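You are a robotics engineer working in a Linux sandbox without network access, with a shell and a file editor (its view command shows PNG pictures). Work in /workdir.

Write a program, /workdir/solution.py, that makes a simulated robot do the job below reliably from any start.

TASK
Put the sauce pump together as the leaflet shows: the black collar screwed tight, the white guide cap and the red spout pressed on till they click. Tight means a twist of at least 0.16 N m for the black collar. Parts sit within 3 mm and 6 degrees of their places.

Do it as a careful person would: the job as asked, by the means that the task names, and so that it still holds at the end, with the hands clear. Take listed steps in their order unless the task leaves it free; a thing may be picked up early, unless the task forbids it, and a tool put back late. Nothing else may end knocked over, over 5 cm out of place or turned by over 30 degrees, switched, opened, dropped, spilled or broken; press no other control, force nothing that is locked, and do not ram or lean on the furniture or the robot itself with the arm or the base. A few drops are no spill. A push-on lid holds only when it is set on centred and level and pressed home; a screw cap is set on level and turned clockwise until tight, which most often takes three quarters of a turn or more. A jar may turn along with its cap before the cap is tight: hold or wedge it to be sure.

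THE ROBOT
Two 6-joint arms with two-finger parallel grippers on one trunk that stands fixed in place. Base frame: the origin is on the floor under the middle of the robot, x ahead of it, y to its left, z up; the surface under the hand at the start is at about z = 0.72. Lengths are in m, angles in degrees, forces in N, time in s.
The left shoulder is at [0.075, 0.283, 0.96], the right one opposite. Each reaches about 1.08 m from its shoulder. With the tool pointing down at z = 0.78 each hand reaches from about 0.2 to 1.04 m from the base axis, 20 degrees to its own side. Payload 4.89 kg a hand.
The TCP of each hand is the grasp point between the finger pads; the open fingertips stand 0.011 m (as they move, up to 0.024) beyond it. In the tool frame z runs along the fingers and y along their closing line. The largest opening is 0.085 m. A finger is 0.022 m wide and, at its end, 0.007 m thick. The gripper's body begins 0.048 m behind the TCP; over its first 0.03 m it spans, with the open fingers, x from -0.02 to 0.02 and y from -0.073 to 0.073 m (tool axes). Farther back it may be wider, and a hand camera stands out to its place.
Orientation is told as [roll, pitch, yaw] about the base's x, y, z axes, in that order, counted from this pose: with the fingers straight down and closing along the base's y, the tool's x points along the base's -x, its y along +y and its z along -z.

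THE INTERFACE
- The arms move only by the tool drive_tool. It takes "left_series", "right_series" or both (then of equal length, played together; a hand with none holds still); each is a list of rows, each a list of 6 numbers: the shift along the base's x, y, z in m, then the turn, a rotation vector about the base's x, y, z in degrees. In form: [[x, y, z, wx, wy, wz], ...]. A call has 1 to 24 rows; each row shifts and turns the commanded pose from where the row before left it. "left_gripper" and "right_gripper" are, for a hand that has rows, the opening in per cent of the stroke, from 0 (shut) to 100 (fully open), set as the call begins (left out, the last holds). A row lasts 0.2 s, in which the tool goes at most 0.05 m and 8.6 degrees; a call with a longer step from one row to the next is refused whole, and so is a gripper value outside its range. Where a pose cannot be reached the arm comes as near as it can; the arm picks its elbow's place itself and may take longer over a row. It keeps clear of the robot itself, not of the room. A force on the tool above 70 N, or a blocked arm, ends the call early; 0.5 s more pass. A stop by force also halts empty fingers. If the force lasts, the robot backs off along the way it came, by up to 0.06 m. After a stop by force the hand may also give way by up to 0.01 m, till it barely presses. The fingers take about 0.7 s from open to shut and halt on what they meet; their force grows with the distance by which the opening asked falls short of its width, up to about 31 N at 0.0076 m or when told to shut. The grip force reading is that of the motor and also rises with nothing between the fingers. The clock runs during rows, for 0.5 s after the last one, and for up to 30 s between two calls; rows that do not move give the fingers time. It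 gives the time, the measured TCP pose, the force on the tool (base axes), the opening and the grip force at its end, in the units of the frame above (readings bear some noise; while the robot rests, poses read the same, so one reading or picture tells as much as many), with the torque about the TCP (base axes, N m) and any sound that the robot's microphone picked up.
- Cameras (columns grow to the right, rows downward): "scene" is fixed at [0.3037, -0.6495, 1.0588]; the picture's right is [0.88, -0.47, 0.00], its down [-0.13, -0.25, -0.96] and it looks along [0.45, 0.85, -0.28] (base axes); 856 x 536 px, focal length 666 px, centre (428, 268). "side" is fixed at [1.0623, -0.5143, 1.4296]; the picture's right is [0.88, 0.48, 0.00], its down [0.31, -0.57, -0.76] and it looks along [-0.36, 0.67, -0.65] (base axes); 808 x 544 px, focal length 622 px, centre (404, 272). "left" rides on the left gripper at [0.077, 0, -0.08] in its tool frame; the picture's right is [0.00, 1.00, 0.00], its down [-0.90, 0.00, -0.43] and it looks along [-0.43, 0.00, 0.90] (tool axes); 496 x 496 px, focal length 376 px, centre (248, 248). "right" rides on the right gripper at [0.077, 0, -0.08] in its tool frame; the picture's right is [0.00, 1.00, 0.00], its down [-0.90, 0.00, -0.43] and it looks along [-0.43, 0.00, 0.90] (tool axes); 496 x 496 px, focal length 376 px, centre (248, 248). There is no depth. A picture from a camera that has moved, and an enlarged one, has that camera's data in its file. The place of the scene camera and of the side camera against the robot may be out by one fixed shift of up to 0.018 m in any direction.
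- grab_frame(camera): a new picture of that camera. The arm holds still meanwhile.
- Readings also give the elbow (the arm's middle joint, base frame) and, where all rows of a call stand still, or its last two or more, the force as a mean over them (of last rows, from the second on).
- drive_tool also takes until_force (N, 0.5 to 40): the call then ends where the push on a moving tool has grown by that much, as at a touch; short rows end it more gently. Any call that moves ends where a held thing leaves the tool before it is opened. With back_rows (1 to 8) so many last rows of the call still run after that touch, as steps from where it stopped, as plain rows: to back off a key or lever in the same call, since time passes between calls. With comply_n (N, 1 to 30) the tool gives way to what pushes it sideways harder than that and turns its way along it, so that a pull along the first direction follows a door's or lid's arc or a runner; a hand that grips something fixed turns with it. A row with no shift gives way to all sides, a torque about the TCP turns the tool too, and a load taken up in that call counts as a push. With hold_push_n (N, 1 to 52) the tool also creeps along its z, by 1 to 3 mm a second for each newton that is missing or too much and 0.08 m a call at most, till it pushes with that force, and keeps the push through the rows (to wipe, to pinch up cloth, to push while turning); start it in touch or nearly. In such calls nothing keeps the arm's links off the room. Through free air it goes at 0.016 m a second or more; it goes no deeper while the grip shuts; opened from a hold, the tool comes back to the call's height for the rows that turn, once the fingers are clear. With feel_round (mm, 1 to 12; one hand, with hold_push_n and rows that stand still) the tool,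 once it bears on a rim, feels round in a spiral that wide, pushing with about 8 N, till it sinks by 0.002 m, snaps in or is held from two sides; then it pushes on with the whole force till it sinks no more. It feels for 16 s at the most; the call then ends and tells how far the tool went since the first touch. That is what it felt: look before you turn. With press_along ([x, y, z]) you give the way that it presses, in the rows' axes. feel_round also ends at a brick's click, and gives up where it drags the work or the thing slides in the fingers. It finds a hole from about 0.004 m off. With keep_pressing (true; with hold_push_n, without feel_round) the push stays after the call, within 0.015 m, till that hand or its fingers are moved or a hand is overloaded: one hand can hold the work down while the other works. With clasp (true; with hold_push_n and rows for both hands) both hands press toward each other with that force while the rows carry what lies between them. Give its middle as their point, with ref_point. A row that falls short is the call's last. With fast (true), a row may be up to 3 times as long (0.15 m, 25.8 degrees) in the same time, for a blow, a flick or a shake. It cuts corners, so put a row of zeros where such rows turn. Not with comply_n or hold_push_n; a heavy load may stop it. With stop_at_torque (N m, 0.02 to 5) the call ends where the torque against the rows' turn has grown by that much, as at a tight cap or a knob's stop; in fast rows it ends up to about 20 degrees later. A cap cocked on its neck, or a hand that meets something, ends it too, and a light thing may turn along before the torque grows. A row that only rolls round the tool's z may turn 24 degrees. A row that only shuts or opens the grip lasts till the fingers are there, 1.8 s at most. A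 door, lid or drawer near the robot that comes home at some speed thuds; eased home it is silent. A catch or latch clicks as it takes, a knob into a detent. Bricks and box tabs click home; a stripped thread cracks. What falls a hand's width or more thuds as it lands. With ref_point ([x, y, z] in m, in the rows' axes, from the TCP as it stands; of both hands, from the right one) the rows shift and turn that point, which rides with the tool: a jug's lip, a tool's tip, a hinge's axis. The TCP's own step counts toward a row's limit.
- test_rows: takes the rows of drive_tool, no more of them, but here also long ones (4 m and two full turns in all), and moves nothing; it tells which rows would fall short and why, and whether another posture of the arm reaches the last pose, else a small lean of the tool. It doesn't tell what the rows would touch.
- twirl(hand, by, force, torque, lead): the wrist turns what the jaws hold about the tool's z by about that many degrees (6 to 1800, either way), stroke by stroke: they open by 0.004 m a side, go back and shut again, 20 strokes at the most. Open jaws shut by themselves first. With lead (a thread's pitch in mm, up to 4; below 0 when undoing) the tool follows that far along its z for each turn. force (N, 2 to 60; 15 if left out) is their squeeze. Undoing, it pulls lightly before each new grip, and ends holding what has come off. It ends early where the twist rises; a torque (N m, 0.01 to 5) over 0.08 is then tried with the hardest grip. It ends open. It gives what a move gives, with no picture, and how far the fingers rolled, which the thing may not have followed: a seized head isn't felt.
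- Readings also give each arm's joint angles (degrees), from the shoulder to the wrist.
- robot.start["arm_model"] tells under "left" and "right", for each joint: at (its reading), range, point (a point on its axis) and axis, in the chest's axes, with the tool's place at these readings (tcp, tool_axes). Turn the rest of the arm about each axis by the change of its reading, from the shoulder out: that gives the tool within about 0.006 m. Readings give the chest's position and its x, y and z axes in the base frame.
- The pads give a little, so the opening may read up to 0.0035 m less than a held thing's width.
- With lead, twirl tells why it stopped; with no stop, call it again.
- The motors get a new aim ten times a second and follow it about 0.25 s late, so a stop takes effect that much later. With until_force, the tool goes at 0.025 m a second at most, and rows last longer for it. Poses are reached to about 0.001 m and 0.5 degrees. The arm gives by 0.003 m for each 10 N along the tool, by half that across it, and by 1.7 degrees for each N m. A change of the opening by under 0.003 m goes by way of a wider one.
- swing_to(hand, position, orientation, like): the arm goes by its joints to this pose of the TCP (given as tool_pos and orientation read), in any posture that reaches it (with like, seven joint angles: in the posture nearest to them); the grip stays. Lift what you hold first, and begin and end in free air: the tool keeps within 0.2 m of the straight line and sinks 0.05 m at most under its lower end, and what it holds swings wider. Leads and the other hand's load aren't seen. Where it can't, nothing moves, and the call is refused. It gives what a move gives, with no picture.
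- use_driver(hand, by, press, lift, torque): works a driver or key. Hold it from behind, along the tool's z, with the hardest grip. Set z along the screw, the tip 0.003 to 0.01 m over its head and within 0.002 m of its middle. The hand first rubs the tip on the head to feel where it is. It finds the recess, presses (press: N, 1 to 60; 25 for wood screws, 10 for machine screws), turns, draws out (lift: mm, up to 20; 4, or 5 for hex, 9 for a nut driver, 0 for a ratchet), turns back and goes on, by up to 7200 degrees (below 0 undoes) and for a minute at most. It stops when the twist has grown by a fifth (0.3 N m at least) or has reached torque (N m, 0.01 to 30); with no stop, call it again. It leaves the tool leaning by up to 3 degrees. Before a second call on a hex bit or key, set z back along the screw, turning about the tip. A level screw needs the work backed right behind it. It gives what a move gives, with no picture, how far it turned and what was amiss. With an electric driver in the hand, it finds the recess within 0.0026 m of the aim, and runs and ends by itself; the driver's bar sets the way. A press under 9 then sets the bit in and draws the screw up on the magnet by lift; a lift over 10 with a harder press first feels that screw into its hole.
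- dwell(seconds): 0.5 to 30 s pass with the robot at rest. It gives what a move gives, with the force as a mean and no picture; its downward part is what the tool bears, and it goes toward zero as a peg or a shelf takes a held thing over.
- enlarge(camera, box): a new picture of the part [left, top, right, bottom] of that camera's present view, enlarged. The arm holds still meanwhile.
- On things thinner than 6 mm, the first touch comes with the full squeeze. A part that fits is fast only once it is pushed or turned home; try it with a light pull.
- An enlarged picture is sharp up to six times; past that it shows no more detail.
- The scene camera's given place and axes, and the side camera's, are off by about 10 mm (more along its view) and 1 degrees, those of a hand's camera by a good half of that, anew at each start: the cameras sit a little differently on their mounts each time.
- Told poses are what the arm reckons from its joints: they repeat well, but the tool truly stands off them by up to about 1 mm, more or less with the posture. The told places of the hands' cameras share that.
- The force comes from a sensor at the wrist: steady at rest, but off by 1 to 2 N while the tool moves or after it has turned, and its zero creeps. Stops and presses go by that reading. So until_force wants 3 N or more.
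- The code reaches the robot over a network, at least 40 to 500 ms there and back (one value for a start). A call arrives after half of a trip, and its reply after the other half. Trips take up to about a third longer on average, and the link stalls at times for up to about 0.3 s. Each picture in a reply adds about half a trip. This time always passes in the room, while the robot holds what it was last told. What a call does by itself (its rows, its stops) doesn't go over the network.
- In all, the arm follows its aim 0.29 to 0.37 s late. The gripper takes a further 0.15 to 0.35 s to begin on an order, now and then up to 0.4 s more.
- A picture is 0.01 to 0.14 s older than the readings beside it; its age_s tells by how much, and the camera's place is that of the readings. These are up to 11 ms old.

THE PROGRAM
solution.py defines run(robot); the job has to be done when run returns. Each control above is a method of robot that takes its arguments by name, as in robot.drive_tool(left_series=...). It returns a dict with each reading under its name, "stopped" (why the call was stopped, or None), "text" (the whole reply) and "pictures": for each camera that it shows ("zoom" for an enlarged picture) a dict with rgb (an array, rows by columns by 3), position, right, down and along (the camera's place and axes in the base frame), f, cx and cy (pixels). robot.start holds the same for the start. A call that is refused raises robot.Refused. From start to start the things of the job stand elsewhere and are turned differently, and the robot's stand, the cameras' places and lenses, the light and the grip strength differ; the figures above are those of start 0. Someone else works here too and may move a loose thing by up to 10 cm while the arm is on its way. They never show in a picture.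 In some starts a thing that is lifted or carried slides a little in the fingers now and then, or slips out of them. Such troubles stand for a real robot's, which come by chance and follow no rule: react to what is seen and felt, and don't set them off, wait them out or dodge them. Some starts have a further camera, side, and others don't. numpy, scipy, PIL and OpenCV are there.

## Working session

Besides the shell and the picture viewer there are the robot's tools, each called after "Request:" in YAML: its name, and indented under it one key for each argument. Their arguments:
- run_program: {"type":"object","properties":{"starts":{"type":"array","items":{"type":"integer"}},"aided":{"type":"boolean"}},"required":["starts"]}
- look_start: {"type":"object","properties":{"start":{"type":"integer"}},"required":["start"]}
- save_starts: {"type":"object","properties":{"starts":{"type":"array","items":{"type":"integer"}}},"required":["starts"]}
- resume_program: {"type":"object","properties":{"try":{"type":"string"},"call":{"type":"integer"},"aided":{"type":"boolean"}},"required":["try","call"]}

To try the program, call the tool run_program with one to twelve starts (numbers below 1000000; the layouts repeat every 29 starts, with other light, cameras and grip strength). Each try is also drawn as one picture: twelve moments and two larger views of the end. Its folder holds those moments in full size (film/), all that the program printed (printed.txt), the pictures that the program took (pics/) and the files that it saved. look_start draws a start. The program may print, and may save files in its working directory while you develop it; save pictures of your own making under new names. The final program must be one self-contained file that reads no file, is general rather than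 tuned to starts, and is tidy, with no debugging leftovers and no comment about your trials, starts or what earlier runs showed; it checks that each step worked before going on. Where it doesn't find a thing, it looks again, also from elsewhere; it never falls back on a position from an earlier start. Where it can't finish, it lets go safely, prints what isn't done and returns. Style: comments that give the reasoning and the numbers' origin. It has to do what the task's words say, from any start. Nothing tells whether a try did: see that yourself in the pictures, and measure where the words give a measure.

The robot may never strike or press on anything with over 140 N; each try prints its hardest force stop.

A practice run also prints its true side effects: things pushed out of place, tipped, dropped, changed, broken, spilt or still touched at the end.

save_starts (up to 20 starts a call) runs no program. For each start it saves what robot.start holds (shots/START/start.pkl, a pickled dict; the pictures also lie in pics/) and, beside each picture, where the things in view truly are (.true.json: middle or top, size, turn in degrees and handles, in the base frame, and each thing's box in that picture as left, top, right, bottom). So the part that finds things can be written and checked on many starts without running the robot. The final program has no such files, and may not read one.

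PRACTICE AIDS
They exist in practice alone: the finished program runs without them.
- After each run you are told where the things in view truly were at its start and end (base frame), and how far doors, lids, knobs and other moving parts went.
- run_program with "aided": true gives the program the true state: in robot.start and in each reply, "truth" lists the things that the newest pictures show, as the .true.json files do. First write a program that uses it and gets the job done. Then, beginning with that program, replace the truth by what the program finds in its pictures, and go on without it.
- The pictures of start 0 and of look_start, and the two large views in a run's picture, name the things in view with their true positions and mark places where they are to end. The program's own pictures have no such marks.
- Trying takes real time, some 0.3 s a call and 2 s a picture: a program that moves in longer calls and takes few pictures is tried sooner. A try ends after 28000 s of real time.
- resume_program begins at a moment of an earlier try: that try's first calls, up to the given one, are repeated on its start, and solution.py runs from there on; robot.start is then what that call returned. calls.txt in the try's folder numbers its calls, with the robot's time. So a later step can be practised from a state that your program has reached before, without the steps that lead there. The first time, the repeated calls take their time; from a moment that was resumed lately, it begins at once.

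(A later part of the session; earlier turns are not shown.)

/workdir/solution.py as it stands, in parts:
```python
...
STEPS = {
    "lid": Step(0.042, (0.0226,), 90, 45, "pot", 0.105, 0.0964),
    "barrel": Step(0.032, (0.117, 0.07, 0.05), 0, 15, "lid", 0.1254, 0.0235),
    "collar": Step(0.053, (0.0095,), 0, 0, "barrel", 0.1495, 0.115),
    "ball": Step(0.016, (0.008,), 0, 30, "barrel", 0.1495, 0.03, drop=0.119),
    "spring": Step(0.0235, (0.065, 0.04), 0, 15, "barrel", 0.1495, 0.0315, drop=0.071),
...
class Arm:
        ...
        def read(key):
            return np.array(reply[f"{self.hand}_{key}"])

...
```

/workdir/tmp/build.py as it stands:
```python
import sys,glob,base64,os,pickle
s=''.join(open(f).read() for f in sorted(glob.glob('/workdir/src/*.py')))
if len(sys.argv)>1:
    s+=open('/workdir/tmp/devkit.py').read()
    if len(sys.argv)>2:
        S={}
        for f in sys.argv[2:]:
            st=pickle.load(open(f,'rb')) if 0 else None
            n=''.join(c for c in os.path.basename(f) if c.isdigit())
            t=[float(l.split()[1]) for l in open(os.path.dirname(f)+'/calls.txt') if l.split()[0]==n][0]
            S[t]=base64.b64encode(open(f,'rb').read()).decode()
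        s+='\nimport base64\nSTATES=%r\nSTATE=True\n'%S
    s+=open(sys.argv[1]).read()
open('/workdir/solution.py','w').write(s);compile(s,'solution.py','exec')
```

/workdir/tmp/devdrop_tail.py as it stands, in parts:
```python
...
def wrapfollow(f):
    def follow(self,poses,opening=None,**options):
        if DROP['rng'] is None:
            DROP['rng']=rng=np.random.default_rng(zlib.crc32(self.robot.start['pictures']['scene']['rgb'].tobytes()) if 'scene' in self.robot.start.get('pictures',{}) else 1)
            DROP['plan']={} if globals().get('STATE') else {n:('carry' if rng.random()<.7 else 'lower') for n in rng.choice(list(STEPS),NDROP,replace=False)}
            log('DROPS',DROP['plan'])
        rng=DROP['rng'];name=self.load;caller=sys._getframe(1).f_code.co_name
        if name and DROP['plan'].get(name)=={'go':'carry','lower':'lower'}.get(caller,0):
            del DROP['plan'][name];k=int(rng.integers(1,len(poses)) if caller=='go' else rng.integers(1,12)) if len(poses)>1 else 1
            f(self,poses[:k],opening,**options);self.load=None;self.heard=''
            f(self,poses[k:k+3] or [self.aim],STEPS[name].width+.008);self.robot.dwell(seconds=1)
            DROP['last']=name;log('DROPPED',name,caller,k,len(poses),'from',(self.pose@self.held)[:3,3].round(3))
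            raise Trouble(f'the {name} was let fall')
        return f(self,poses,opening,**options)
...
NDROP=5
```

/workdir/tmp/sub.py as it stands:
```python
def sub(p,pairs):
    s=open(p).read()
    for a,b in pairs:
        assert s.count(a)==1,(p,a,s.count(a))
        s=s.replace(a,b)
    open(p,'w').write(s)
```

Request:
resume_program:
  try: "024_start44"
  call: 387
  aided: true

```text
start 44: the program ran to its end; ended at 1217 s after 52 calls; force stops 0; side effects: none; picture: runs/030_start44/film.png
truly, at the start (base frame, m): sauce pot middle [0.747, 0.107, 0.772], turned -133.0 degrees; square pot lid middle [0.902, 0.403, 0.742], turned -22.0 degrees; pump barrel middle [1.032, 0.359, 0.783], turned -57.0 degrees; drip cup middle [0.82, 0.208, 0.74], turned 79.0 degrees; valve ball middle [0.503, -0.055, 0.736], turned -169.0 degrees; return spring middle [0.455, -0.06, 0.77], turned 94.0 degrees; blue piston middle [0.558, -0.041, 0.769], turned -174.0 degrees; yellow portion ring middle [0.59, 0.182, 0.727], turned 109.0 degrees; black collar middle [0.846, -0.037, 0.729], turned 50.0 degrees; white guide cap middle [0.707, 0.287, 0.726], turned 11.0 degrees; red spout middle [0.559, -0.115, 0.741], turned -59.0 degrees; pump parts board middle [0.545, -0.072, 0.734], turned -144.0 degrees; pot lid board middle [0.916, 0.279, 0.736], turned -135.0 degrees
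truly, at the end (base frame, m): sauce pot middle [0.747, 0.107, 0.772], turned -133.0 degrees; square pot lid middle [0.776, 0.08, 0.831], turned -42.0 degrees; pump barrel middle [0.776, 0.079, 0.807], turned -23.0 degrees; drip cup middle [0.695, 0.155, 0.745], turned 86.0 degrees; valve ball middle [0.776, 0.079, 0.758], turned -178.0 degrees; return spring middle [0.776, 0.079, 0.794], turned 64.0 degrees; blue piston middle [0.777, 0.079, 0.878], turned -139.0 degrees; yellow portion ring middle [0.776, 0.079, 0.882], turned 151.0 degrees; black collar middle [0.776, 0.08, 0.844], turned 58.0 degrees; white guide cap middle [0.776, 0.079, 0.869], turned -5.0 degrees; red spout middle [0.741, 0.113, 0.921], turned -133.0 degrees
#439 t1216 The pump is put together.
```

```bash
cd /workdir; grep -c STATES solution.py
```

```text
2
```

Request:
resume_program:
  try: "024_start32"
  call: 123
  aided: true

```text
start 32: the program ran to its end; ended at 1223 s after 264 calls; force stops 0; side effects: none; picture: runs/031_start32/film.png
truly, at the start (base frame, m): sauce pot middle [0.832, 0.231, 0.772], turned -85.0 degrees; square pot lid middle [0.775, 0.406, 0.742], turned -93.0 degrees; pump barrel middle [0.872, 0.58, 0.783], turned 71.0 degrees; drip cup middle [0.927, 0.44, 0.743], turned 76.0 degrees; valve ball middle [0.746, 0.104, 0.728], turned -142.0 degrees; return spring middle [0.868, -0.107, 0.77], turned -75.0 degrees; blue piston middle [0.619, 0.023, 0.761], turned 0.0 degrees; yellow portion ring middle [0.675, 0.231, 0.727], turned 109.0 degrees; black collar middle [0.97, -0.058, 0.734], turned 28.0 degrees; white guide cap middle [0.825, -0.205, 0.726], turned 40.0 degrees; red spout middle [0.712, -0.203, 0.733],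 turned 73.0 degrees; pump parts board middle [0.8, -0.035, 0.734], turned -90.0 degrees
truly, at the end (base frame, m): sauce pot middle [0.832, 0.231, 0.772], turned -85.0 degrees; square pot lid middle [0.872, 0.235, 0.831], turned -84.0 degrees; pump barrel middle [0.872, 0.235, 0.807], turned 28.0 degrees; drip cup middle [0.763, 0.224, 0.745], turned 27.0 degrees; valve ball middle [0.872, 0.235, 0.758], turned -91.0 degrees; return spring middle [0.872, 0.236, 0.794], turned -13.0 degrees; blue piston middle [0.872, 0.236, 0.878], turned 60.0 degrees; yellow portion ring middle [0.872, 0.235, 0.882], turned 64.0 degrees; black collar middle [0.872, 0.235, 0.844], turned 14.0 degrees; white guide cap middle [0.872, 0.235, 0.869], turned 120.0 degrees; red spout middle [0.824, 0.231, 0.921], turned -84.0 degrees
#387 t1222 The pump is put together.
```

```bash
cd /workdir
python3 - <<'EOF'
exec(open('/workdir/tmp/sub.py').read())
sub('/workdir/tmp/devdrop_tail.py',[("rng.choice(list(STEPS),NDROP,replace=False)","rng.choice(list(STEPS),NDROP,replace=False,p=np.array([3,3,1,1,1,1,1,1,3,3])/18)")])
EOF
rm -rf tmp/src_run032; cp -r src tmp/src_run032
cat tmp/devrun.py tmp/devdrop_tail.py > tmp/devdrop.py; python3 tmp/build.py tmp/devdrop.py; ls -la solution.py
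export OMP_NUM_THREADS=1 OPENBLAS_NUM_THREADS=1; (nice -n 19 python3 tmp/tp.py 0 1 2 3 4 5 6 7 8 9 10 11 12 13 14 15 16 17 18 19 > /tmp/tp_all.txt 2>&1 &)
```

```text
-rw-r--r-- 1 agent agent 119306 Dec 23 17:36 solution.py
```

Request:
run_program:
  starts: [58,60,61,62,65,67,69,70,72,74,76,77]
  aided: true

```text
start 58: the program ran to its end; ended at 348 s after 130 calls; force stops 0; side effects: none; picture: runs/032_start58/film.png
truly, at the start (base frame, m): sauce pot middle [0.823, 0.162, 0.772], turned 72.0 degrees; square pot lid middle [0.715, 0.45, 0.742], turned 178.0 degrees; pump barrel middle [0.666, 0.342, 0.791], turned -65.0 degrees; drip cup middle [0.943, 0.337, 0.735], turned -97.0 degrees; valve ball middle [0.9, -0.055, 0.736], turned 73.0 degrees; return spring middle [0.766, -0.128, 0.77], turned -16.0 degrees; blue piston middle [0.724, -0.146, 0.769], turned -87.0 degrees; yellow portion ring middle [0.962, -0.039, 0.727], turned 85.0 degrees; black collar middle [0.888, -0.157, 0.737], turned 59.0 degrees; white guide cap middle [0.718, -0.063, 0.734], turned 100.0 degrees; red spout middle [0.667, -0.247, 0.733], turned -50.0 degrees; pot lid board middle [0.75, 0.395, 0.736], turned -90.0 degrees; pump parts board middle [0.75, -0.085, 0.734], turned -90.0 degrees
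truly, at the end (base frame, m): sauce pot middle [0.823, 0.162, 0.772], turned 72.0 degrees; square pot lid middle [0.774, 0.31, 0.756], turned 172.0 degrees; pump barrel middle [0.666, 0.342, 0.791], turned -65.0 degrees; drip cup middle [0.943, 0.337, 0.735], turned -97.0 degrees; valve ball middle [0.9, -0.055, 0.736], turned 73.0 degrees; return spring middle [0.766, -0.128, 0.77], turned -16.0 degrees; blue piston middle [0.724, -0.146, 0.769], turned -87.0 degrees; yellow portion ring middle [0.962, -0.039, 0.727], turned 85.0 degrees; black collar middle [0.888, -0.157, 0.737], turned 59.0 degrees; white guide cap middle [0.718, -0.063, 0.734], turned 100.0 degrees; red spout middle [0.667, -0.247, 0.733], turned -50.0 degrees; pump parts board middle [0.75, -0.085, 0.734], turned -90.0 degrees
#40 t114 lid: the lid was let fall
#78 t219 lid: the lid slipped out of the fingers
#108 t295 lid: the lid is not where it was expected
#130 t347 CRASH SystemError('gave up on lid')

start 60: the program ran to its end; ended at 1730 s after 588 calls; force stops 0; side effects: none; picture: runs/032_start60/film.png
truly, at the start (base frame, m): sauce pot middle [0.711, 0.135, 0.772], turned -140.0 degrees; square pot lid middle [0.864, 0.45, 0.741], turned -133.0 degrees; pump barrel middle [1.074, 0.36, 0.783], turned 27.0 degrees; drip cup middle [0.863, 0.16, 0.739], turned -137.0 degrees; valve ball middle [0.872, 0.119, 0.728], turned -142.0 degrees; return spring middle [0.621, -0.218, 0.731], turned 41.0 degrees; blue piston middle [0.506, 0.021, 0.769], turned 168.0 degrees; yellow portion ring middle [0.534, -0.141, 0.735], turned 6.0 degrees; black collar middle [0.369, -0.067, 0.729], turned -65.0 degrees; white guide cap middle [0.619, 0.264, 0.726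], turned -112.0 degrees; red spout middle [0.852, 0.019, 0.733], turned 123.0 degrees; pot lid board middle [0.88, 0.315, 0.736], turned -135.0 degrees; take-away box right side middle [0.703, 0.29, 0.611], turned to 0.0 degrees (shut 90.0, open 0.0); take-away box right front ear middle [0.784, 0.371, 0.611], turned to -0.0 degrees (shut 90.0, open 0.0); pump parts board middle [0.541, -0.025, 0.734], turned -135.0 degrees; take-away box right back ear middle [0.621, 0.208, 0.611], turned to 0.0 degrees (shut 90.0, open 0.0)
truly, at the end (base frame, m): sauce pot middle [0.711, 0.135, 0.772], turned -140.0 degrees; square pot lid middle [0.737, 0.104, 0.831], turned -140.0 degrees; pump barrel middle [0.736, 0.105, 0.807], turned -44.0 degrees; drip cup middle [0.666, 0.188, 0.745], turned -135.0 degrees; return spring middle [0.736, 0.105, 0.795], turned -57.0 degrees; blue piston middle [0.736, 0.105, 0.879], turned 168.0 degrees; yellow portion ring middle [0.737, 0.105, 0.882], turned 53.0 degrees; black collar middle [0.737, 0.104, 0.844], turned 1.0 degrees; white guide cap middle [0.736, 0.105, 0.869], turned -87.0 degrees; red spout middle [0.719, 0.141, 0.885], turned -145.0 degrees; leaflet middle [0.999, -0.068, 0.853], turned -135.0 degrees; pump parts board middle [0.541, -0.025, 0.734], turned -135.0 degrees
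truly, parts that move: take-away box right side turns from 90 (shut) to 0 (open) degrees: 0 at the start, 0 to 0 on the way, 0 at the end; take-away box right front ear turns from 90 (shut) to 0 (open) degrees: -0 at the start, -0 to -0 on the way, -0 at the end; take-away box right back ear turns from 90 (shut) to 0 (open) degrees: 0 at the start, 0 to 0 on the way, 0 at the end
#40 t117 lid: the lid was let fall
#97 t263 barrel: the fingers missed the barrel
#135 t376 barrel: the barrel was let fall
#213 t682 ball: the ball is not where it was expected
#239 t756 ball: the ball is not where it was expected
#337 t988 piston: the piston was let fall
#457 t1294 cup: the cup was let fall
#502 t1417 spout: the spout was let fall
#534 t1516 spout: the spout is nowhere to be seen
#566 t1647 spout: the spout is nowhere to be seen
#588 t1729 CRASH SystemError('gave up on spout')

start 61: the program ran to its end; ended at 944 s after 339 calls; force stops 0; side effects: pump piston on the floor; picture: runs/032_start61/film.png
truly, at the start (base frame, m): sauce pot middle [0.832, 0.231, 0.772], turned -85.0 degrees; square pot lid middle [0.775, 0.406, 0.742], turned -93.0 degrees; pump barrel middle [0.872, 0.58, 0.783], turned 71.0 degrees; drip cup middle [0.927, 0.44, 0.743], turned 76.0 degrees; valve ball middle [0.746, 0.104, 0.728], turned -142.0 degrees; return spring middle [0.868, -0.107, 0.77], turned -75.0 degrees; blue piston middle [0.619, 0.023, 0.761], turned 0.0 degrees; yellow portion ring middle [0.675, 0.231, 0.727], turned 109.0 degrees; black collar middle [0.97, -0.058, 0.734], turned 28.0 degrees; white guide cap middle [0.825, -0.205, 0.726], turned 40.0 degrees; red spout middle [0.712, -0.203, 0.733], turned 73.0 degrees; pump parts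 board middle [0.8, -0.035, 0.734], turned -90.0 degrees
truly, at the end (base frame, m): sauce pot middle [0.832, 0.231, 0.772], turned -85.0 degrees; square pot lid middle [0.872, 0.235, 0.831], turned -84.0 degrees; pump barrel middle [0.873, 0.235, 0.807], turned 47.0 degrees; drip cup middle [0.927, 0.44, 0.743], turned 76.0 degrees; valve ball middle [0.873, 0.235, 0.758], turned -119.0 degrees; return spring middle [0.873, 0.235, 0.794], turned -102.0 degrees; blue piston middle [0.319, -0.04, 0.009], turned -81.0 degrees; yellow portion ring middle [0.675, 0.231, 0.727], turned 109.0 degrees; black collar middle [0.872, 0.235, 0.844], turned 24.0 degrees; white guide cap middle [0.825, -0.205, 0.726], turned 40.0 degrees; red spout middle [0.712, -0.203, 0.733], turned 73.0 degrees; pump parts board middle [0.8, -0.035, 0.734], turned -90.0 degrees
truly, parts that move: take-away box right front ear turns from 90 (shut) to 0 (open) degrees: -0 at the start, -0 to -0 on the way, -0 at the end; take-away box right side turns from 90 (shut) to 0 (open) degrees: 0 at the start, 0 to 0 on the way, 0 at the end; take-away box right back ear turns from 90 (shut) to 0 (open) degrees: 0 at the start, 0 to 0 on the way, 0 at the end; take-away box right lid wing turns from 90 (shut) to 0 (open) degrees: 0 at the start, 0 to 0 on the way, 0 at the end
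#59 t146 barrel: the barrel was let fall
#139 t337 collar: the collar was let fall
#253 t673 piston: the piston was let fall
#285 t759 piston: the piston is nowhere to be seen
#317 t868 piston: the piston is nowhere to be seen
#339 t944 CRASH SystemError('gave up on piston')

start 62: the program ran to its end; ended at 1311 s after 486 calls; force stops 0; side effects: none; picture: runs/032_start62/film.png
truly, at the start (base frame, m): sauce pot middle [0.842, 0.111, 0.772], turned -133.0 degrees; square pot lid middle [0.953, 0.354, 0.742], turned -27.0 degrees; pump barrel middle [0.751, 0.244, 0.783], turned -25.0 degrees; drip cup middle [1.008, 0.027, 0.735], turned -168.0 degrees; valve ball middle [0.479, 0.04, 0.728], turned 98.0 degrees; return spring middle [0.685, 0.168, 0.762], turned -103.0 degrees; blue piston middle [0.921, -0.041, 0.761], turned 132.0 degrees; yellow portion ring middle [0.739, -0.037, 0.735], turned -130.0 degrees; black collar middle [0.637, -0.056, 0.737], turned -54.0 degrees; white guide cap middle [0.734, -0.202, 0.732], turned 42.0 degrees; red spout middle [0.551, -0.163, 0.739], turned -81.0 degrees; pump parts board middle [0.647, -0.06, 0.734], turned -135.0 degrees
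truly, at the end (base frame, m): sauce pot middle [0.79, 0.077, 0.772], turned -130.0 degrees; square pot lid middle [0.821, 0.051, 0.831], turned -40.0 degrees; pump barrel middle [0.821, 0.051, 0.807], turned -96.0 degrees; drip cup middle [0.737, 0.122, 0.745], turned 126.0 degrees; valve ball middle [0.821, 0.051, 0.758], turned -97.0 degrees; return spring middle [0.822, 0.051, 0.794], turned -51.0 degrees; blue piston middle [0.821, 0.051, 0.878], turned 151.0 degrees; yellow portion ring middle [0.821, 0.051, 0.882], turned -105.0 degrees; black collar middle [0.821, 0.051, 0.844], turned -7.0 degrees; white guide cap middle [0.821, 0.051, 0.869], turned 86.0 degrees; red spout middle [0.784, 0.083, 0.921], turned -131.0 degrees
#33 t108 looking round: the fingers missed the pot's wall
#70 t211 lid: the lid was let fall
#128 t340 barrel: the barrel was let fall
#201 t523 collar: the collar was let fall
#382 t1057 cup: the cup was let fall
#440 t1192 spout: the spout was let fall
#486 t1311 The pump is put together.

start 65: the program ran to its end; ended at 1190 s after 461 calls; force stops 0; side effects: none; picture: runs/032_start65/film.png
truly, at the start (base frame, m): sauce pot middle [0.777, 0.077, 0.772], turned -142.0 degrees; square pot lid middle [0.879, 0.298, 0.742], turned 103.0 degrees; pump barrel middle [0.989, 0.016, 0.783], turned -42.0 degrees; drip cup middle [1.009, 0.222, 0.743], turned 105.0 degrees; valve ball middle [0.447, -0.025, 0.728], turned 120.0 degrees; return spring middle [0.686, 0.199, 0.762], turned -124.0 degrees; blue piston middle [0.583, 0.031, 0.769], turned -75.0 degrees; yellow portion ring middle [0.866, -0.066, 0.727], turned -89.0 degrees; black collar middle [0.423, -0.085, 0.734], turned -160.0 degrees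; white guide cap middle [0.767, -0.288, 0.726], turned -145.0 degrees; red spout middle [0.718, -0.137, 0.741], turned -143.0 degrees; pump parts board middle [0.612, -0.095, 0.734], turned -135.0 degrees
truly, at the end (base frame, m): sauce pot middle [0.778, 0.077, 0.772], turned -143.0 degrees; square pot lid middle [0.802, 0.045, 0.831], turned 127.0 degrees; pump barrel middle [0.801, 0.044, 0.807], turned -118.0 degrees; drip cup middle [0.736, 0.132, 0.745], turned 65.0 degrees; valve ball middle [0.801, 0.044, 0.758], turned 170.0 degrees; return spring middle [0.802, 0.043, 0.794], turned -124.0 degrees; blue piston middle [0.802, 0.044, 0.878], turned -114.0 degrees; yellow portion ring middle [0.802, 0.044, 0.882], turned -76.0 degrees; black collar middle [0.802, 0.045, 0.844], turned -81.0 degrees; white guide cap middle [0.801, 0.044, 0.869], turned -153.0 degrees; red spout middle [0.773, 0.083, 0.921], turned -144.0 degrees
#44 t111 lid: the lid was let fall
#172 t496 spring: the spring was let fall
#282 t741 ring: the ring was let fall
#323 t842 cup: the cup was let fall
#386 t987 spout: the spout was let fall
#461 t1190 The pump is put together.

start 67: the program ran to its end; ended at 1652 s after 495 calls; force stops 0; side effects: none; picture: runs/032_start67/film.png
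truly, at the start (base frame, m): sauce pot middle [0.857, 0.06, 0.772], turned -135.0 degrees; square pot lid middle [0.871, 0.304, 0.742], turned 41.0 degrees; pump barrel middle [0.719, 0.201, 0.783], turned -121.0 degrees; drip cup middle [1.078, 0.266, 0.743], turned -57.0 degrees; valve ball middle [0.66, 0.053, 0.736], turned 101.0 degrees; return spring middle [0.871, -0.125, 0.762], turned 116.0 degrees; blue piston middle [0.503, -0.17, 0.761], turned 108.0 degrees; yellow portion ring middle [0.706, 0.063, 0.727], turned -117.0 degrees; black collar middle [0.554, -0.109, 0.737], turned -79.0 degrees; white guide cap middle [0.621, 0.162, 0.726], turned 27.0 degrees; red spout middle [0.773, -0.187, 0.738], turned -74.0 degrees; pump parts board middle [0.647, -0.06, 0.734], turned -135.0 degrees; pot lid board middle [0.967, 0.251, 0.736], turned -131.0 degrees
truly, at the end (base frame, m): sauce pot middle [0.821, 0.077, 0.772], turned -136.0 degrees; square pot lid middle [0.848, 0.048, 0.831], turned 44.0 degrees; pump barrel middle [0.848, 0.048, 0.807], turned -159.0 degrees; drip cup middle [0.772, 0.128, 0.745], turned -123.0 degrees; valve ball middle [0.848, 0.048, 0.758], turned 56.0 degrees; return spring middle [0.847, 0.048, 0.794], turned 136.0 degrees; blue piston middle [0.848, 0.048, 0.878], turned 107.0 degrees; yellow portion ring middle [0.848, 0.048, 0.882], turned -159.0 degrees; black collar middle [0.848, 0.048, 0.844], turned -109.0 degrees; white guide cap middle [0.848, 0.048, 0.869], turned 64.0 degrees; red spout middle [0.819, -0.021, 0.827], turned -64.0 degrees; pump parts board middle [0.647, -0.06, 0.734], turned -135.0 degrees
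#27 t103 looking round: the left arm has no free way
#40 t158 looking round: the left arm has no free way
#53 t212 looking round: the left arm has no free way
#107 t360 barrel: the barrel was let fall
#164 t523 collar: the collar was let fall
#234 t818 ball: the ball was let fall
#364 t1174 cup: the cup was let fall
#405 t1301 spout: the spout was let fall
#436 t1413 spout: the spout is nowhere to be seen
#473 t1566 spout: the spout is nowhere to be seen
#495 t1651 CRASH SystemError('gave up on spout')

start 69: the program ran to its end; ended at 327 s after 117 calls; force stops 0; side effects: none; picture: runs/032_start69/film.png
truly, at the start (base frame, m): sauce pot middle [0.858, 0.182, 0.772], turned -98.0 degrees; square pot lid middle [0.664, 0.482, 0.742], turned -69.0 degrees; pump barrel middle [0.72, 0.311, 0.791], turned 115.0 degrees; drip cup middle [0.793, 0.454, 0.743], turned -105.0 degrees; valve ball middle [0.664, 0.144, 0.728], turned -114.0 degrees; return spring middle [0.889, -0.186, 0.77], turned -114.0 degrees; blue piston middle [0.794, -0.082, 0.769], turned -138.0 degrees; yellow portion ring middle [0.948, -0.136, 0.727], turned -108.0 degrees; black collar middle [0.726, -0.028, 0.737], turned -96.0 degrees; white guide cap middle [0.797, -0.241, 0.726], turned 140.0 degrees; red spout middle [0.659, -0.26, 0.733], turned -94.0 degrees; pot lid board middle [0.75, 0.395, 0.736], turned -90.0 degrees; pump parts board middle [0.75, -0.085, 0.734], turned -90.0 degrees
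truly, at the end (base frame, m): sauce pot middle [0.858, 0.182, 0.772], turned -98.0 degrees; square pot lid middle [0.874, 0.172, 0.839], turned -96.0 degrees; pump barrel middle [0.72, 0.311, 0.791], turned 115.0 degrees; drip cup middle [0.793, 0.454, 0.743], turned -105.0 degrees; valve ball middle [0.664, 0.144, 0.728], turned -114.0 degrees; return spring middle [0.889, -0.186, 0.77], turned -114.0 degrees; blue piston middle [0.794, -0.082, 0.769], turned -138.0 degrees; yellow portion ring middle [0.948, -0.136, 0.727], turned -108.0 degrees; black collar middle [0.726, -0.028, 0.737], turned -96.0 degrees; white guide cap middle [0.797, -0.241, 0.726], turned 140.0 degrees; red spout middle [0.659, -0.26, 0.733], turned -94.0 degrees; pump parts board middle [0.75, -0.085, 0.734], turned -90.0 degrees
#40 t112 lid: the lid was let fall
#67 t194 lid: the lid is nowhere to be seen
#94 t272 lid: the lid is nowhere to be seen
#117 t327 CRASH SystemError('gave up on lid')

start 70: the program ran to its end; ended at 1218 s after 458 calls; force stops 0; side effects: none; picture: runs/032_start70/film.png
truly, at the start (base frame, m): sauce pot middle [0.808, 0.117, 0.772], turned -113.0 degrees; square pot lid middle [0.997, 0.415, 0.742], turned 127.0 degrees; pump barrel middle [0.985, 0.178, 0.791], turned 132.0 degrees; drip cup middle [0.912, 0.285, 0.743], turned -142.0 degrees; valve ball middle [0.61, 0.167, 0.728], turned 85.0 degrees; return spring middle [0.646, -0.182, 0.77], turned 170.0 degrees; blue piston middle [0.716, -0.113, 0.769], turned 38.0 degrees; yellow portion ring middle [0.71, 0.285, 0.727], turned 153.0 degrees; black collar middle [0.455, 0.054, 0.734], turned 76.0 degrees; white guide cap middle [0.508, 0.12, 0.726], turned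 -27.0 degrees; red spout middle [0.488, -0.124, 0.738], turned -66.0 degrees; pump parts board middle [0.612, -0.025, 0.734], turned -135.0 degrees
truly, at the end (base frame, m): sauce pot middle [0.808, 0.118, 0.772], turned -114.0 degrees; square pot lid middle [0.844, 0.102, 0.831], turned 66.0 degrees; pump barrel middle [0.844, 0.102, 0.807], turned 94.0 degrees; drip cup middle [0.745, 0.147, 0.745], turned 168.0 degrees; valve ball middle [0.844, 0.102, 0.758], turned -139.0 degrees; return spring middle [0.845, 0.102, 0.794], turned 178.0 degrees; blue piston middle [0.845, 0.103, 0.878], turned 68.0 degrees; yellow portion ring middle [0.845, 0.103, 0.882], turned 129.0 degrees; black collar middle [0.844, 0.102, 0.844], turned 93.0 degrees; white guide cap middle [0.844, 0.102, 0.869], turned -35.0 degrees; red spout middle [0.8, 0.123, 0.921], turned -115.0 degrees
#44 t117 lid: the lid was let fall
#84 t216 barrel: the barrel was let fall
#176 t524 ball: the ball was let fall
#309 t805 cup: the cup was let fall
#349 t904 spout: the spout was let fall
#386 t1009 spout: the spout slipped out of the fingers
#458 t1218 The pump is put together.

start 72: the program ran to its end; ended at 943 s after 312 calls; force stops 0; side effects: pump spring on the floor; picture: runs/032_start72/film.png
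truly, at the start (base frame, m): sauce pot middle [0.787, 0.083, 0.772], turned 67.0 degrees; square pot lid middle [0.891, 0.446, 0.742], turned -44.0 degrees; pump barrel middle [0.618, 0.155, 0.783], turned 166.0 degrees; drip cup middle [0.968, 0.293, 0.743], turned -134.0 degrees; valve ball middle [0.41, 0.054, 0.736], turned -77.0 degrees; return spring middle [0.439, -0.153, 0.731], turned 137.0 degrees; blue piston middle [0.741, -0.003, 0.733], turned -65.0 degrees; yellow portion ring middle [0.554, -0.189, 0.735], turned -134.0 degrees; black collar middle [0.38, -0.032, 0.735], turned -42.0 degrees; white guide cap middle [0.735, -0.084, 0.726], turned 57.0 degrees; red spout middle [0.529, 0.023, 0.741], turned 95.0 degrees; leaflet middle [0.972, -0.116, 0.853], turned -137.0 degrees; pump parts board middle [0.541, -0.025, 0.734], turned -135.0 degrees
truly, at the end (base frame, m): sauce pot middle [0.787, 0.083, 0.772], turned 67.0 degrees; square pot lid middle [0.75, 0.099, 0.831], turned -113.0 degrees; pump barrel middle [0.75, 0.099, 0.807], turned 123.0 degrees; drip cup middle [0.968, 0.293, 0.743], turned -134.0 degrees; valve ball middle [0.75, 0.099, 0.758], turned 96.0 degrees; return spring middle [0.351, -0.248, 0.011], turned -31.0 degrees; blue piston middle [0.741, -0.003, 0.733], turned -65.0 degrees; yellow portion ring middle [0.554, -0.189, 0.735], turned -134.0 degrees; black collar middle [0.75, 0.099, 0.844], turned -47.0 degrees; white guide cap middle [0.735, -0.084, 0.726], turned 57.0 degrees; red spout middle [0.529, 0.024, 0.741], turned 95.0 degrees; pump parts board middle [0.541, -0.025, 0.734], turned -135.0 degrees; leaflet middle [0.972, -0.116, 0.853], turned -137.0 degrees
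#40 t122 lid: the lid was let fall
#102 t275 barrel: the barrel was let fall
#172 t550 ball: the ball was let fall
#231 t694 spring: the spring was let fall
#260 t772 spring: the spring is nowhere to be seen
#290 t869 spring: the spring is nowhere to be seen
#312 t942 CRASH SystemError('gave up on spring')

start 74: the program ran to its end; ended at 1202 s after 468 calls; force stops 0; side effects: none; picture: runs/032_start74/film.png
truly, at the start (base frame, m): sauce pot middle [0.821, 0.054, 0.772], turned 47.0 degrees; square pot lid middle [0.959, 0.308, 0.742], turned 100.0 degrees; pump barrel middle [0.671, 0.276, 0.783], turned -80.0 degrees; drip cup middle [0.994, 0.135, 0.741], turned -114.0 degrees; valve ball middle [0.709, -0.023, 0.728], turned 5.0 degrees; return spring middle [0.801, -0.087, 0.762], turned -32.0 degrees; blue piston middle [0.569, -0.18, 0.769], turned -94.0 degrees; yellow portion ring middle [0.464, 0.083, 0.727], turned 44.0 degrees; black collar middle [0.464, -0.163, 0.729], turned 111.0 degrees; white guide cap middle [0.576, -0.031, 0.734], turned 143.0 degrees; red spout middle [0.623, 0.174, 0.733], turned -180.0 degrees; pump parts board middle [0.576, -0.06, 0.734], turned -135.0 degrees; pot lid board middle [0.916, 0.279, 0.736], turned -135.0 degrees
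truly, at the end (base frame, m): sauce pot middle [0.821, 0.054, 0.772], turned 46.0 degrees; square pot lid middle [0.792, 0.082, 0.831], turned 47.0 degrees; pump barrel middle [0.793, 0.082, 0.807], turned -80.0 degrees; drip cup middle [0.871, 0.005, 0.745], turned -68.0 degrees; valve ball middle [0.793, 0.082, 0.758], turned 27.0 degrees; return spring middle [0.793, 0.083, 0.794], turned -45.0 degrees; blue piston middle [0.793, 0.082, 0.878], turned -47.0 degrees; yellow portion ring middle [0.793, 0.082, 0.883], turned -5.0 degrees; black collar middle [0.792, 0.082, 0.844], turned 170.0 degrees; white guide cap middle [0.793, 0.082, 0.87], turned -177.0 degrees; red spout middle [0.828, 0.048, 0.921], turned 46.0 degrees
#63 t154 barrel: the barrel was let fall
#153 t442 spring: the spring was let fall
#217 t575 cap: the cap was let fall
#353 t886 cup: the cup was let fall
#395 t994 spout: the spout was let fall
#468 t1202 The pump is put together.

start 76: the program ran to its end; ended at 812 s after 257 calls; force stops 0; side effects: none; picture: runs/032_start76/film.png
truly, at the start (base frame, m): sauce pot middle [0.752, 0.115, 0.772], turned -161.0 degrees; square pot lid middle [0.814, 0.368, 0.742], turned -20.0 degrees; pump barrel middle [1.078, 0.191, 0.783], turned 141.0 degrees; drip cup middle [0.943, 0.153, 0.741], turned -66.0 degrees; valve ball middle [0.687, -0.135, 0.728], turned -59.0 degrees; return spring middle [0.54, 0.168, 0.762], turned 156.0 degrees; blue piston middle [0.409, 0.078, 0.761], turned 94.0 degrees; yellow portion ring middle [0.601, -0.124, 0.735], turned -142.0 degrees; black collar middle [0.62, 0.243, 0.729], turned 82.0 degrees; white guide cap middle [0.389, -0.081, 0.726], turned -70.0 degrees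; red spout middle [0.517, -0.195, 0.733], turned 60.0 degrees; pot lid board middle [0.88, 0.315, 0.736], turned -135.0 degrees; pump parts board middle [0.541, -0.025, 0.734], turned -135.0 degrees; take-away box right side middle [0.703, 0.29, 0.611], turned to 0.0 degrees (shut 90.0, open 0.0); leaflet middle [0.958, -0.073, 0.853], turned -131.0 degrees; take-away box right front ear middle [0.784, 0.371, 0.611], turned to -0.0 degrees (shut 90.0, open 0.0)
truly, at the end (base frame, m): sauce pot middle [0.752, 0.115, 0.772], turned -161.0 degrees; square pot lid middle [0.765, 0.077, 0.831], turned -71.0 degrees; pump barrel middle [0.764, 0.077, 0.807], turned 104.0 degrees; drip cup middle [0.943, 0.153, 0.741], turned -66.0 degrees; valve ball middle [1.151, 0.313, 0.728], turned -51.0 degrees; return spring middle [0.54, 0.168, 0.762], turned 156.0 degrees; blue piston middle [0.409, 0.078, 0.761], turned 94.0 degrees; yellow portion ring middle [0.601, -0.124, 0.735], turned -142.0 degrees; black collar middle [0.765, 0.077, 0.844], turned 112.0 degrees; white guide cap middle [0.389, -0.081, 0.726], turned -70.0 degrees; red spout middle [0.517, -0.195, 0.733], turned 60.0 degrees; pump parts board middle [0.541, -0.025, 0.734], turned -135.0 degrees; leaflet middle [0.958, -0.073, 0.853], turned -131.0 degrees
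truly, parts that move: take-away box right side turns from 90 (shut) to 0 (open) degrees: 0 at the start, 0 to 0 on the way, 0 at the end; take-away box right front ear turns from 90 (shut) to 0 (open) degrees: -0 at the start, -0 to -0 on the way, -0 at the end; take-away box right back ear turns from 90 (shut) to 0 (open) degrees: 0 at the start, 0 to 0 on the way, 0 at the end; take-away box right lid wing turns from 90 (shut) to 0 (open) degrees: 0 at the start, 0 to 0 on the way, 0 at the end
#44 t127 lid: the lid was let fall
#173 t556 ball: the ball was let fall
#204 t650 ball: no hand can get at the ball
#235 t754 ball: no hand can get at the ball
#257 t811 CRASH SystemError('gave up on ball')

start 77: the program ran to its end; ended at 1391 s after 496 calls; force stops 0; side effects: none; picture: runs/032_start77/film.png
truly, at the start (base frame, m): sauce pot middle [0.652, 0.119, 0.772], turned 49.0 degrees; square pot lid middle [0.868, 0.343, 0.742], turned 42.0 degrees; pump barrel middle [0.905, 0.117, 0.791], turned 136.0 degrees; drip cup middle [0.701, 0.26, 0.74], turned -125.0 degrees; valve ball middle [0.613, -0.022, 0.736], turned 173.0 degrees; return spring middle [0.803, 0.129, 0.762], turned 121.0 degrees; blue piston middle [0.755, -0.003, 0.761], turned -37.0 degrees; yellow portion ring middle [0.373, -0.03, 0.727], turned -103.0 degrees; black collar middle [0.491, -0.173, 0.737], turned -37.0 degrees; white guide cap middle [0.816, -0.023, 0.726], turned -10.0 degrees; red spout middle [0.745, -0.107, 0.733], turned -135.0 degrees; pump parts board middle [0.541, -0.095, 0.734], turned -135.0 degrees; pot lid board middle [0.88, 0.244, 0.736], turned -135.0 degrees
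truly, at the end (base frame, m): sauce pot middle [0.652, 0.119, 0.772], turned 49.0 degrees; square pot lid middle [0.621, 0.145, 0.831], turned 49.0 degrees; pump barrel middle [0.622, 0.145, 0.807], turned 166.0 degrees; drip cup middle [0.705, 0.074, 0.745], turned 118.0 degrees; valve ball middle [0.622, 0.145, 0.758], turned 30.0 degrees; return spring middle [0.622, 0.146, 0.795], turned 81.0 degrees; blue piston middle [0.623, 0.145, 0.879], turned -55.0 degrees; yellow portion ring middle [0.622, 0.146, 0.882], turned -82.0 degrees; black collar middle [0.621, 0.145, 0.844], turned -34.0 degrees; white guide cap middle [0.622, 0.145, 0.869], turned -58.0 degrees; red spout middle [0.659, 0.113, 0.921], turned 49.0 degrees
#64 t162 barrel: the barrel was let fall
#102 t262 collar: the collar was let fall
#256 t712 ring: the ring was let fall
#315 t856 cup: the cup was let fall
#393 t1086 spout: the spout was let fall
#434 t1231 spout: the spout has slid in the fingers
#496 t1391 The pump is put together.
```

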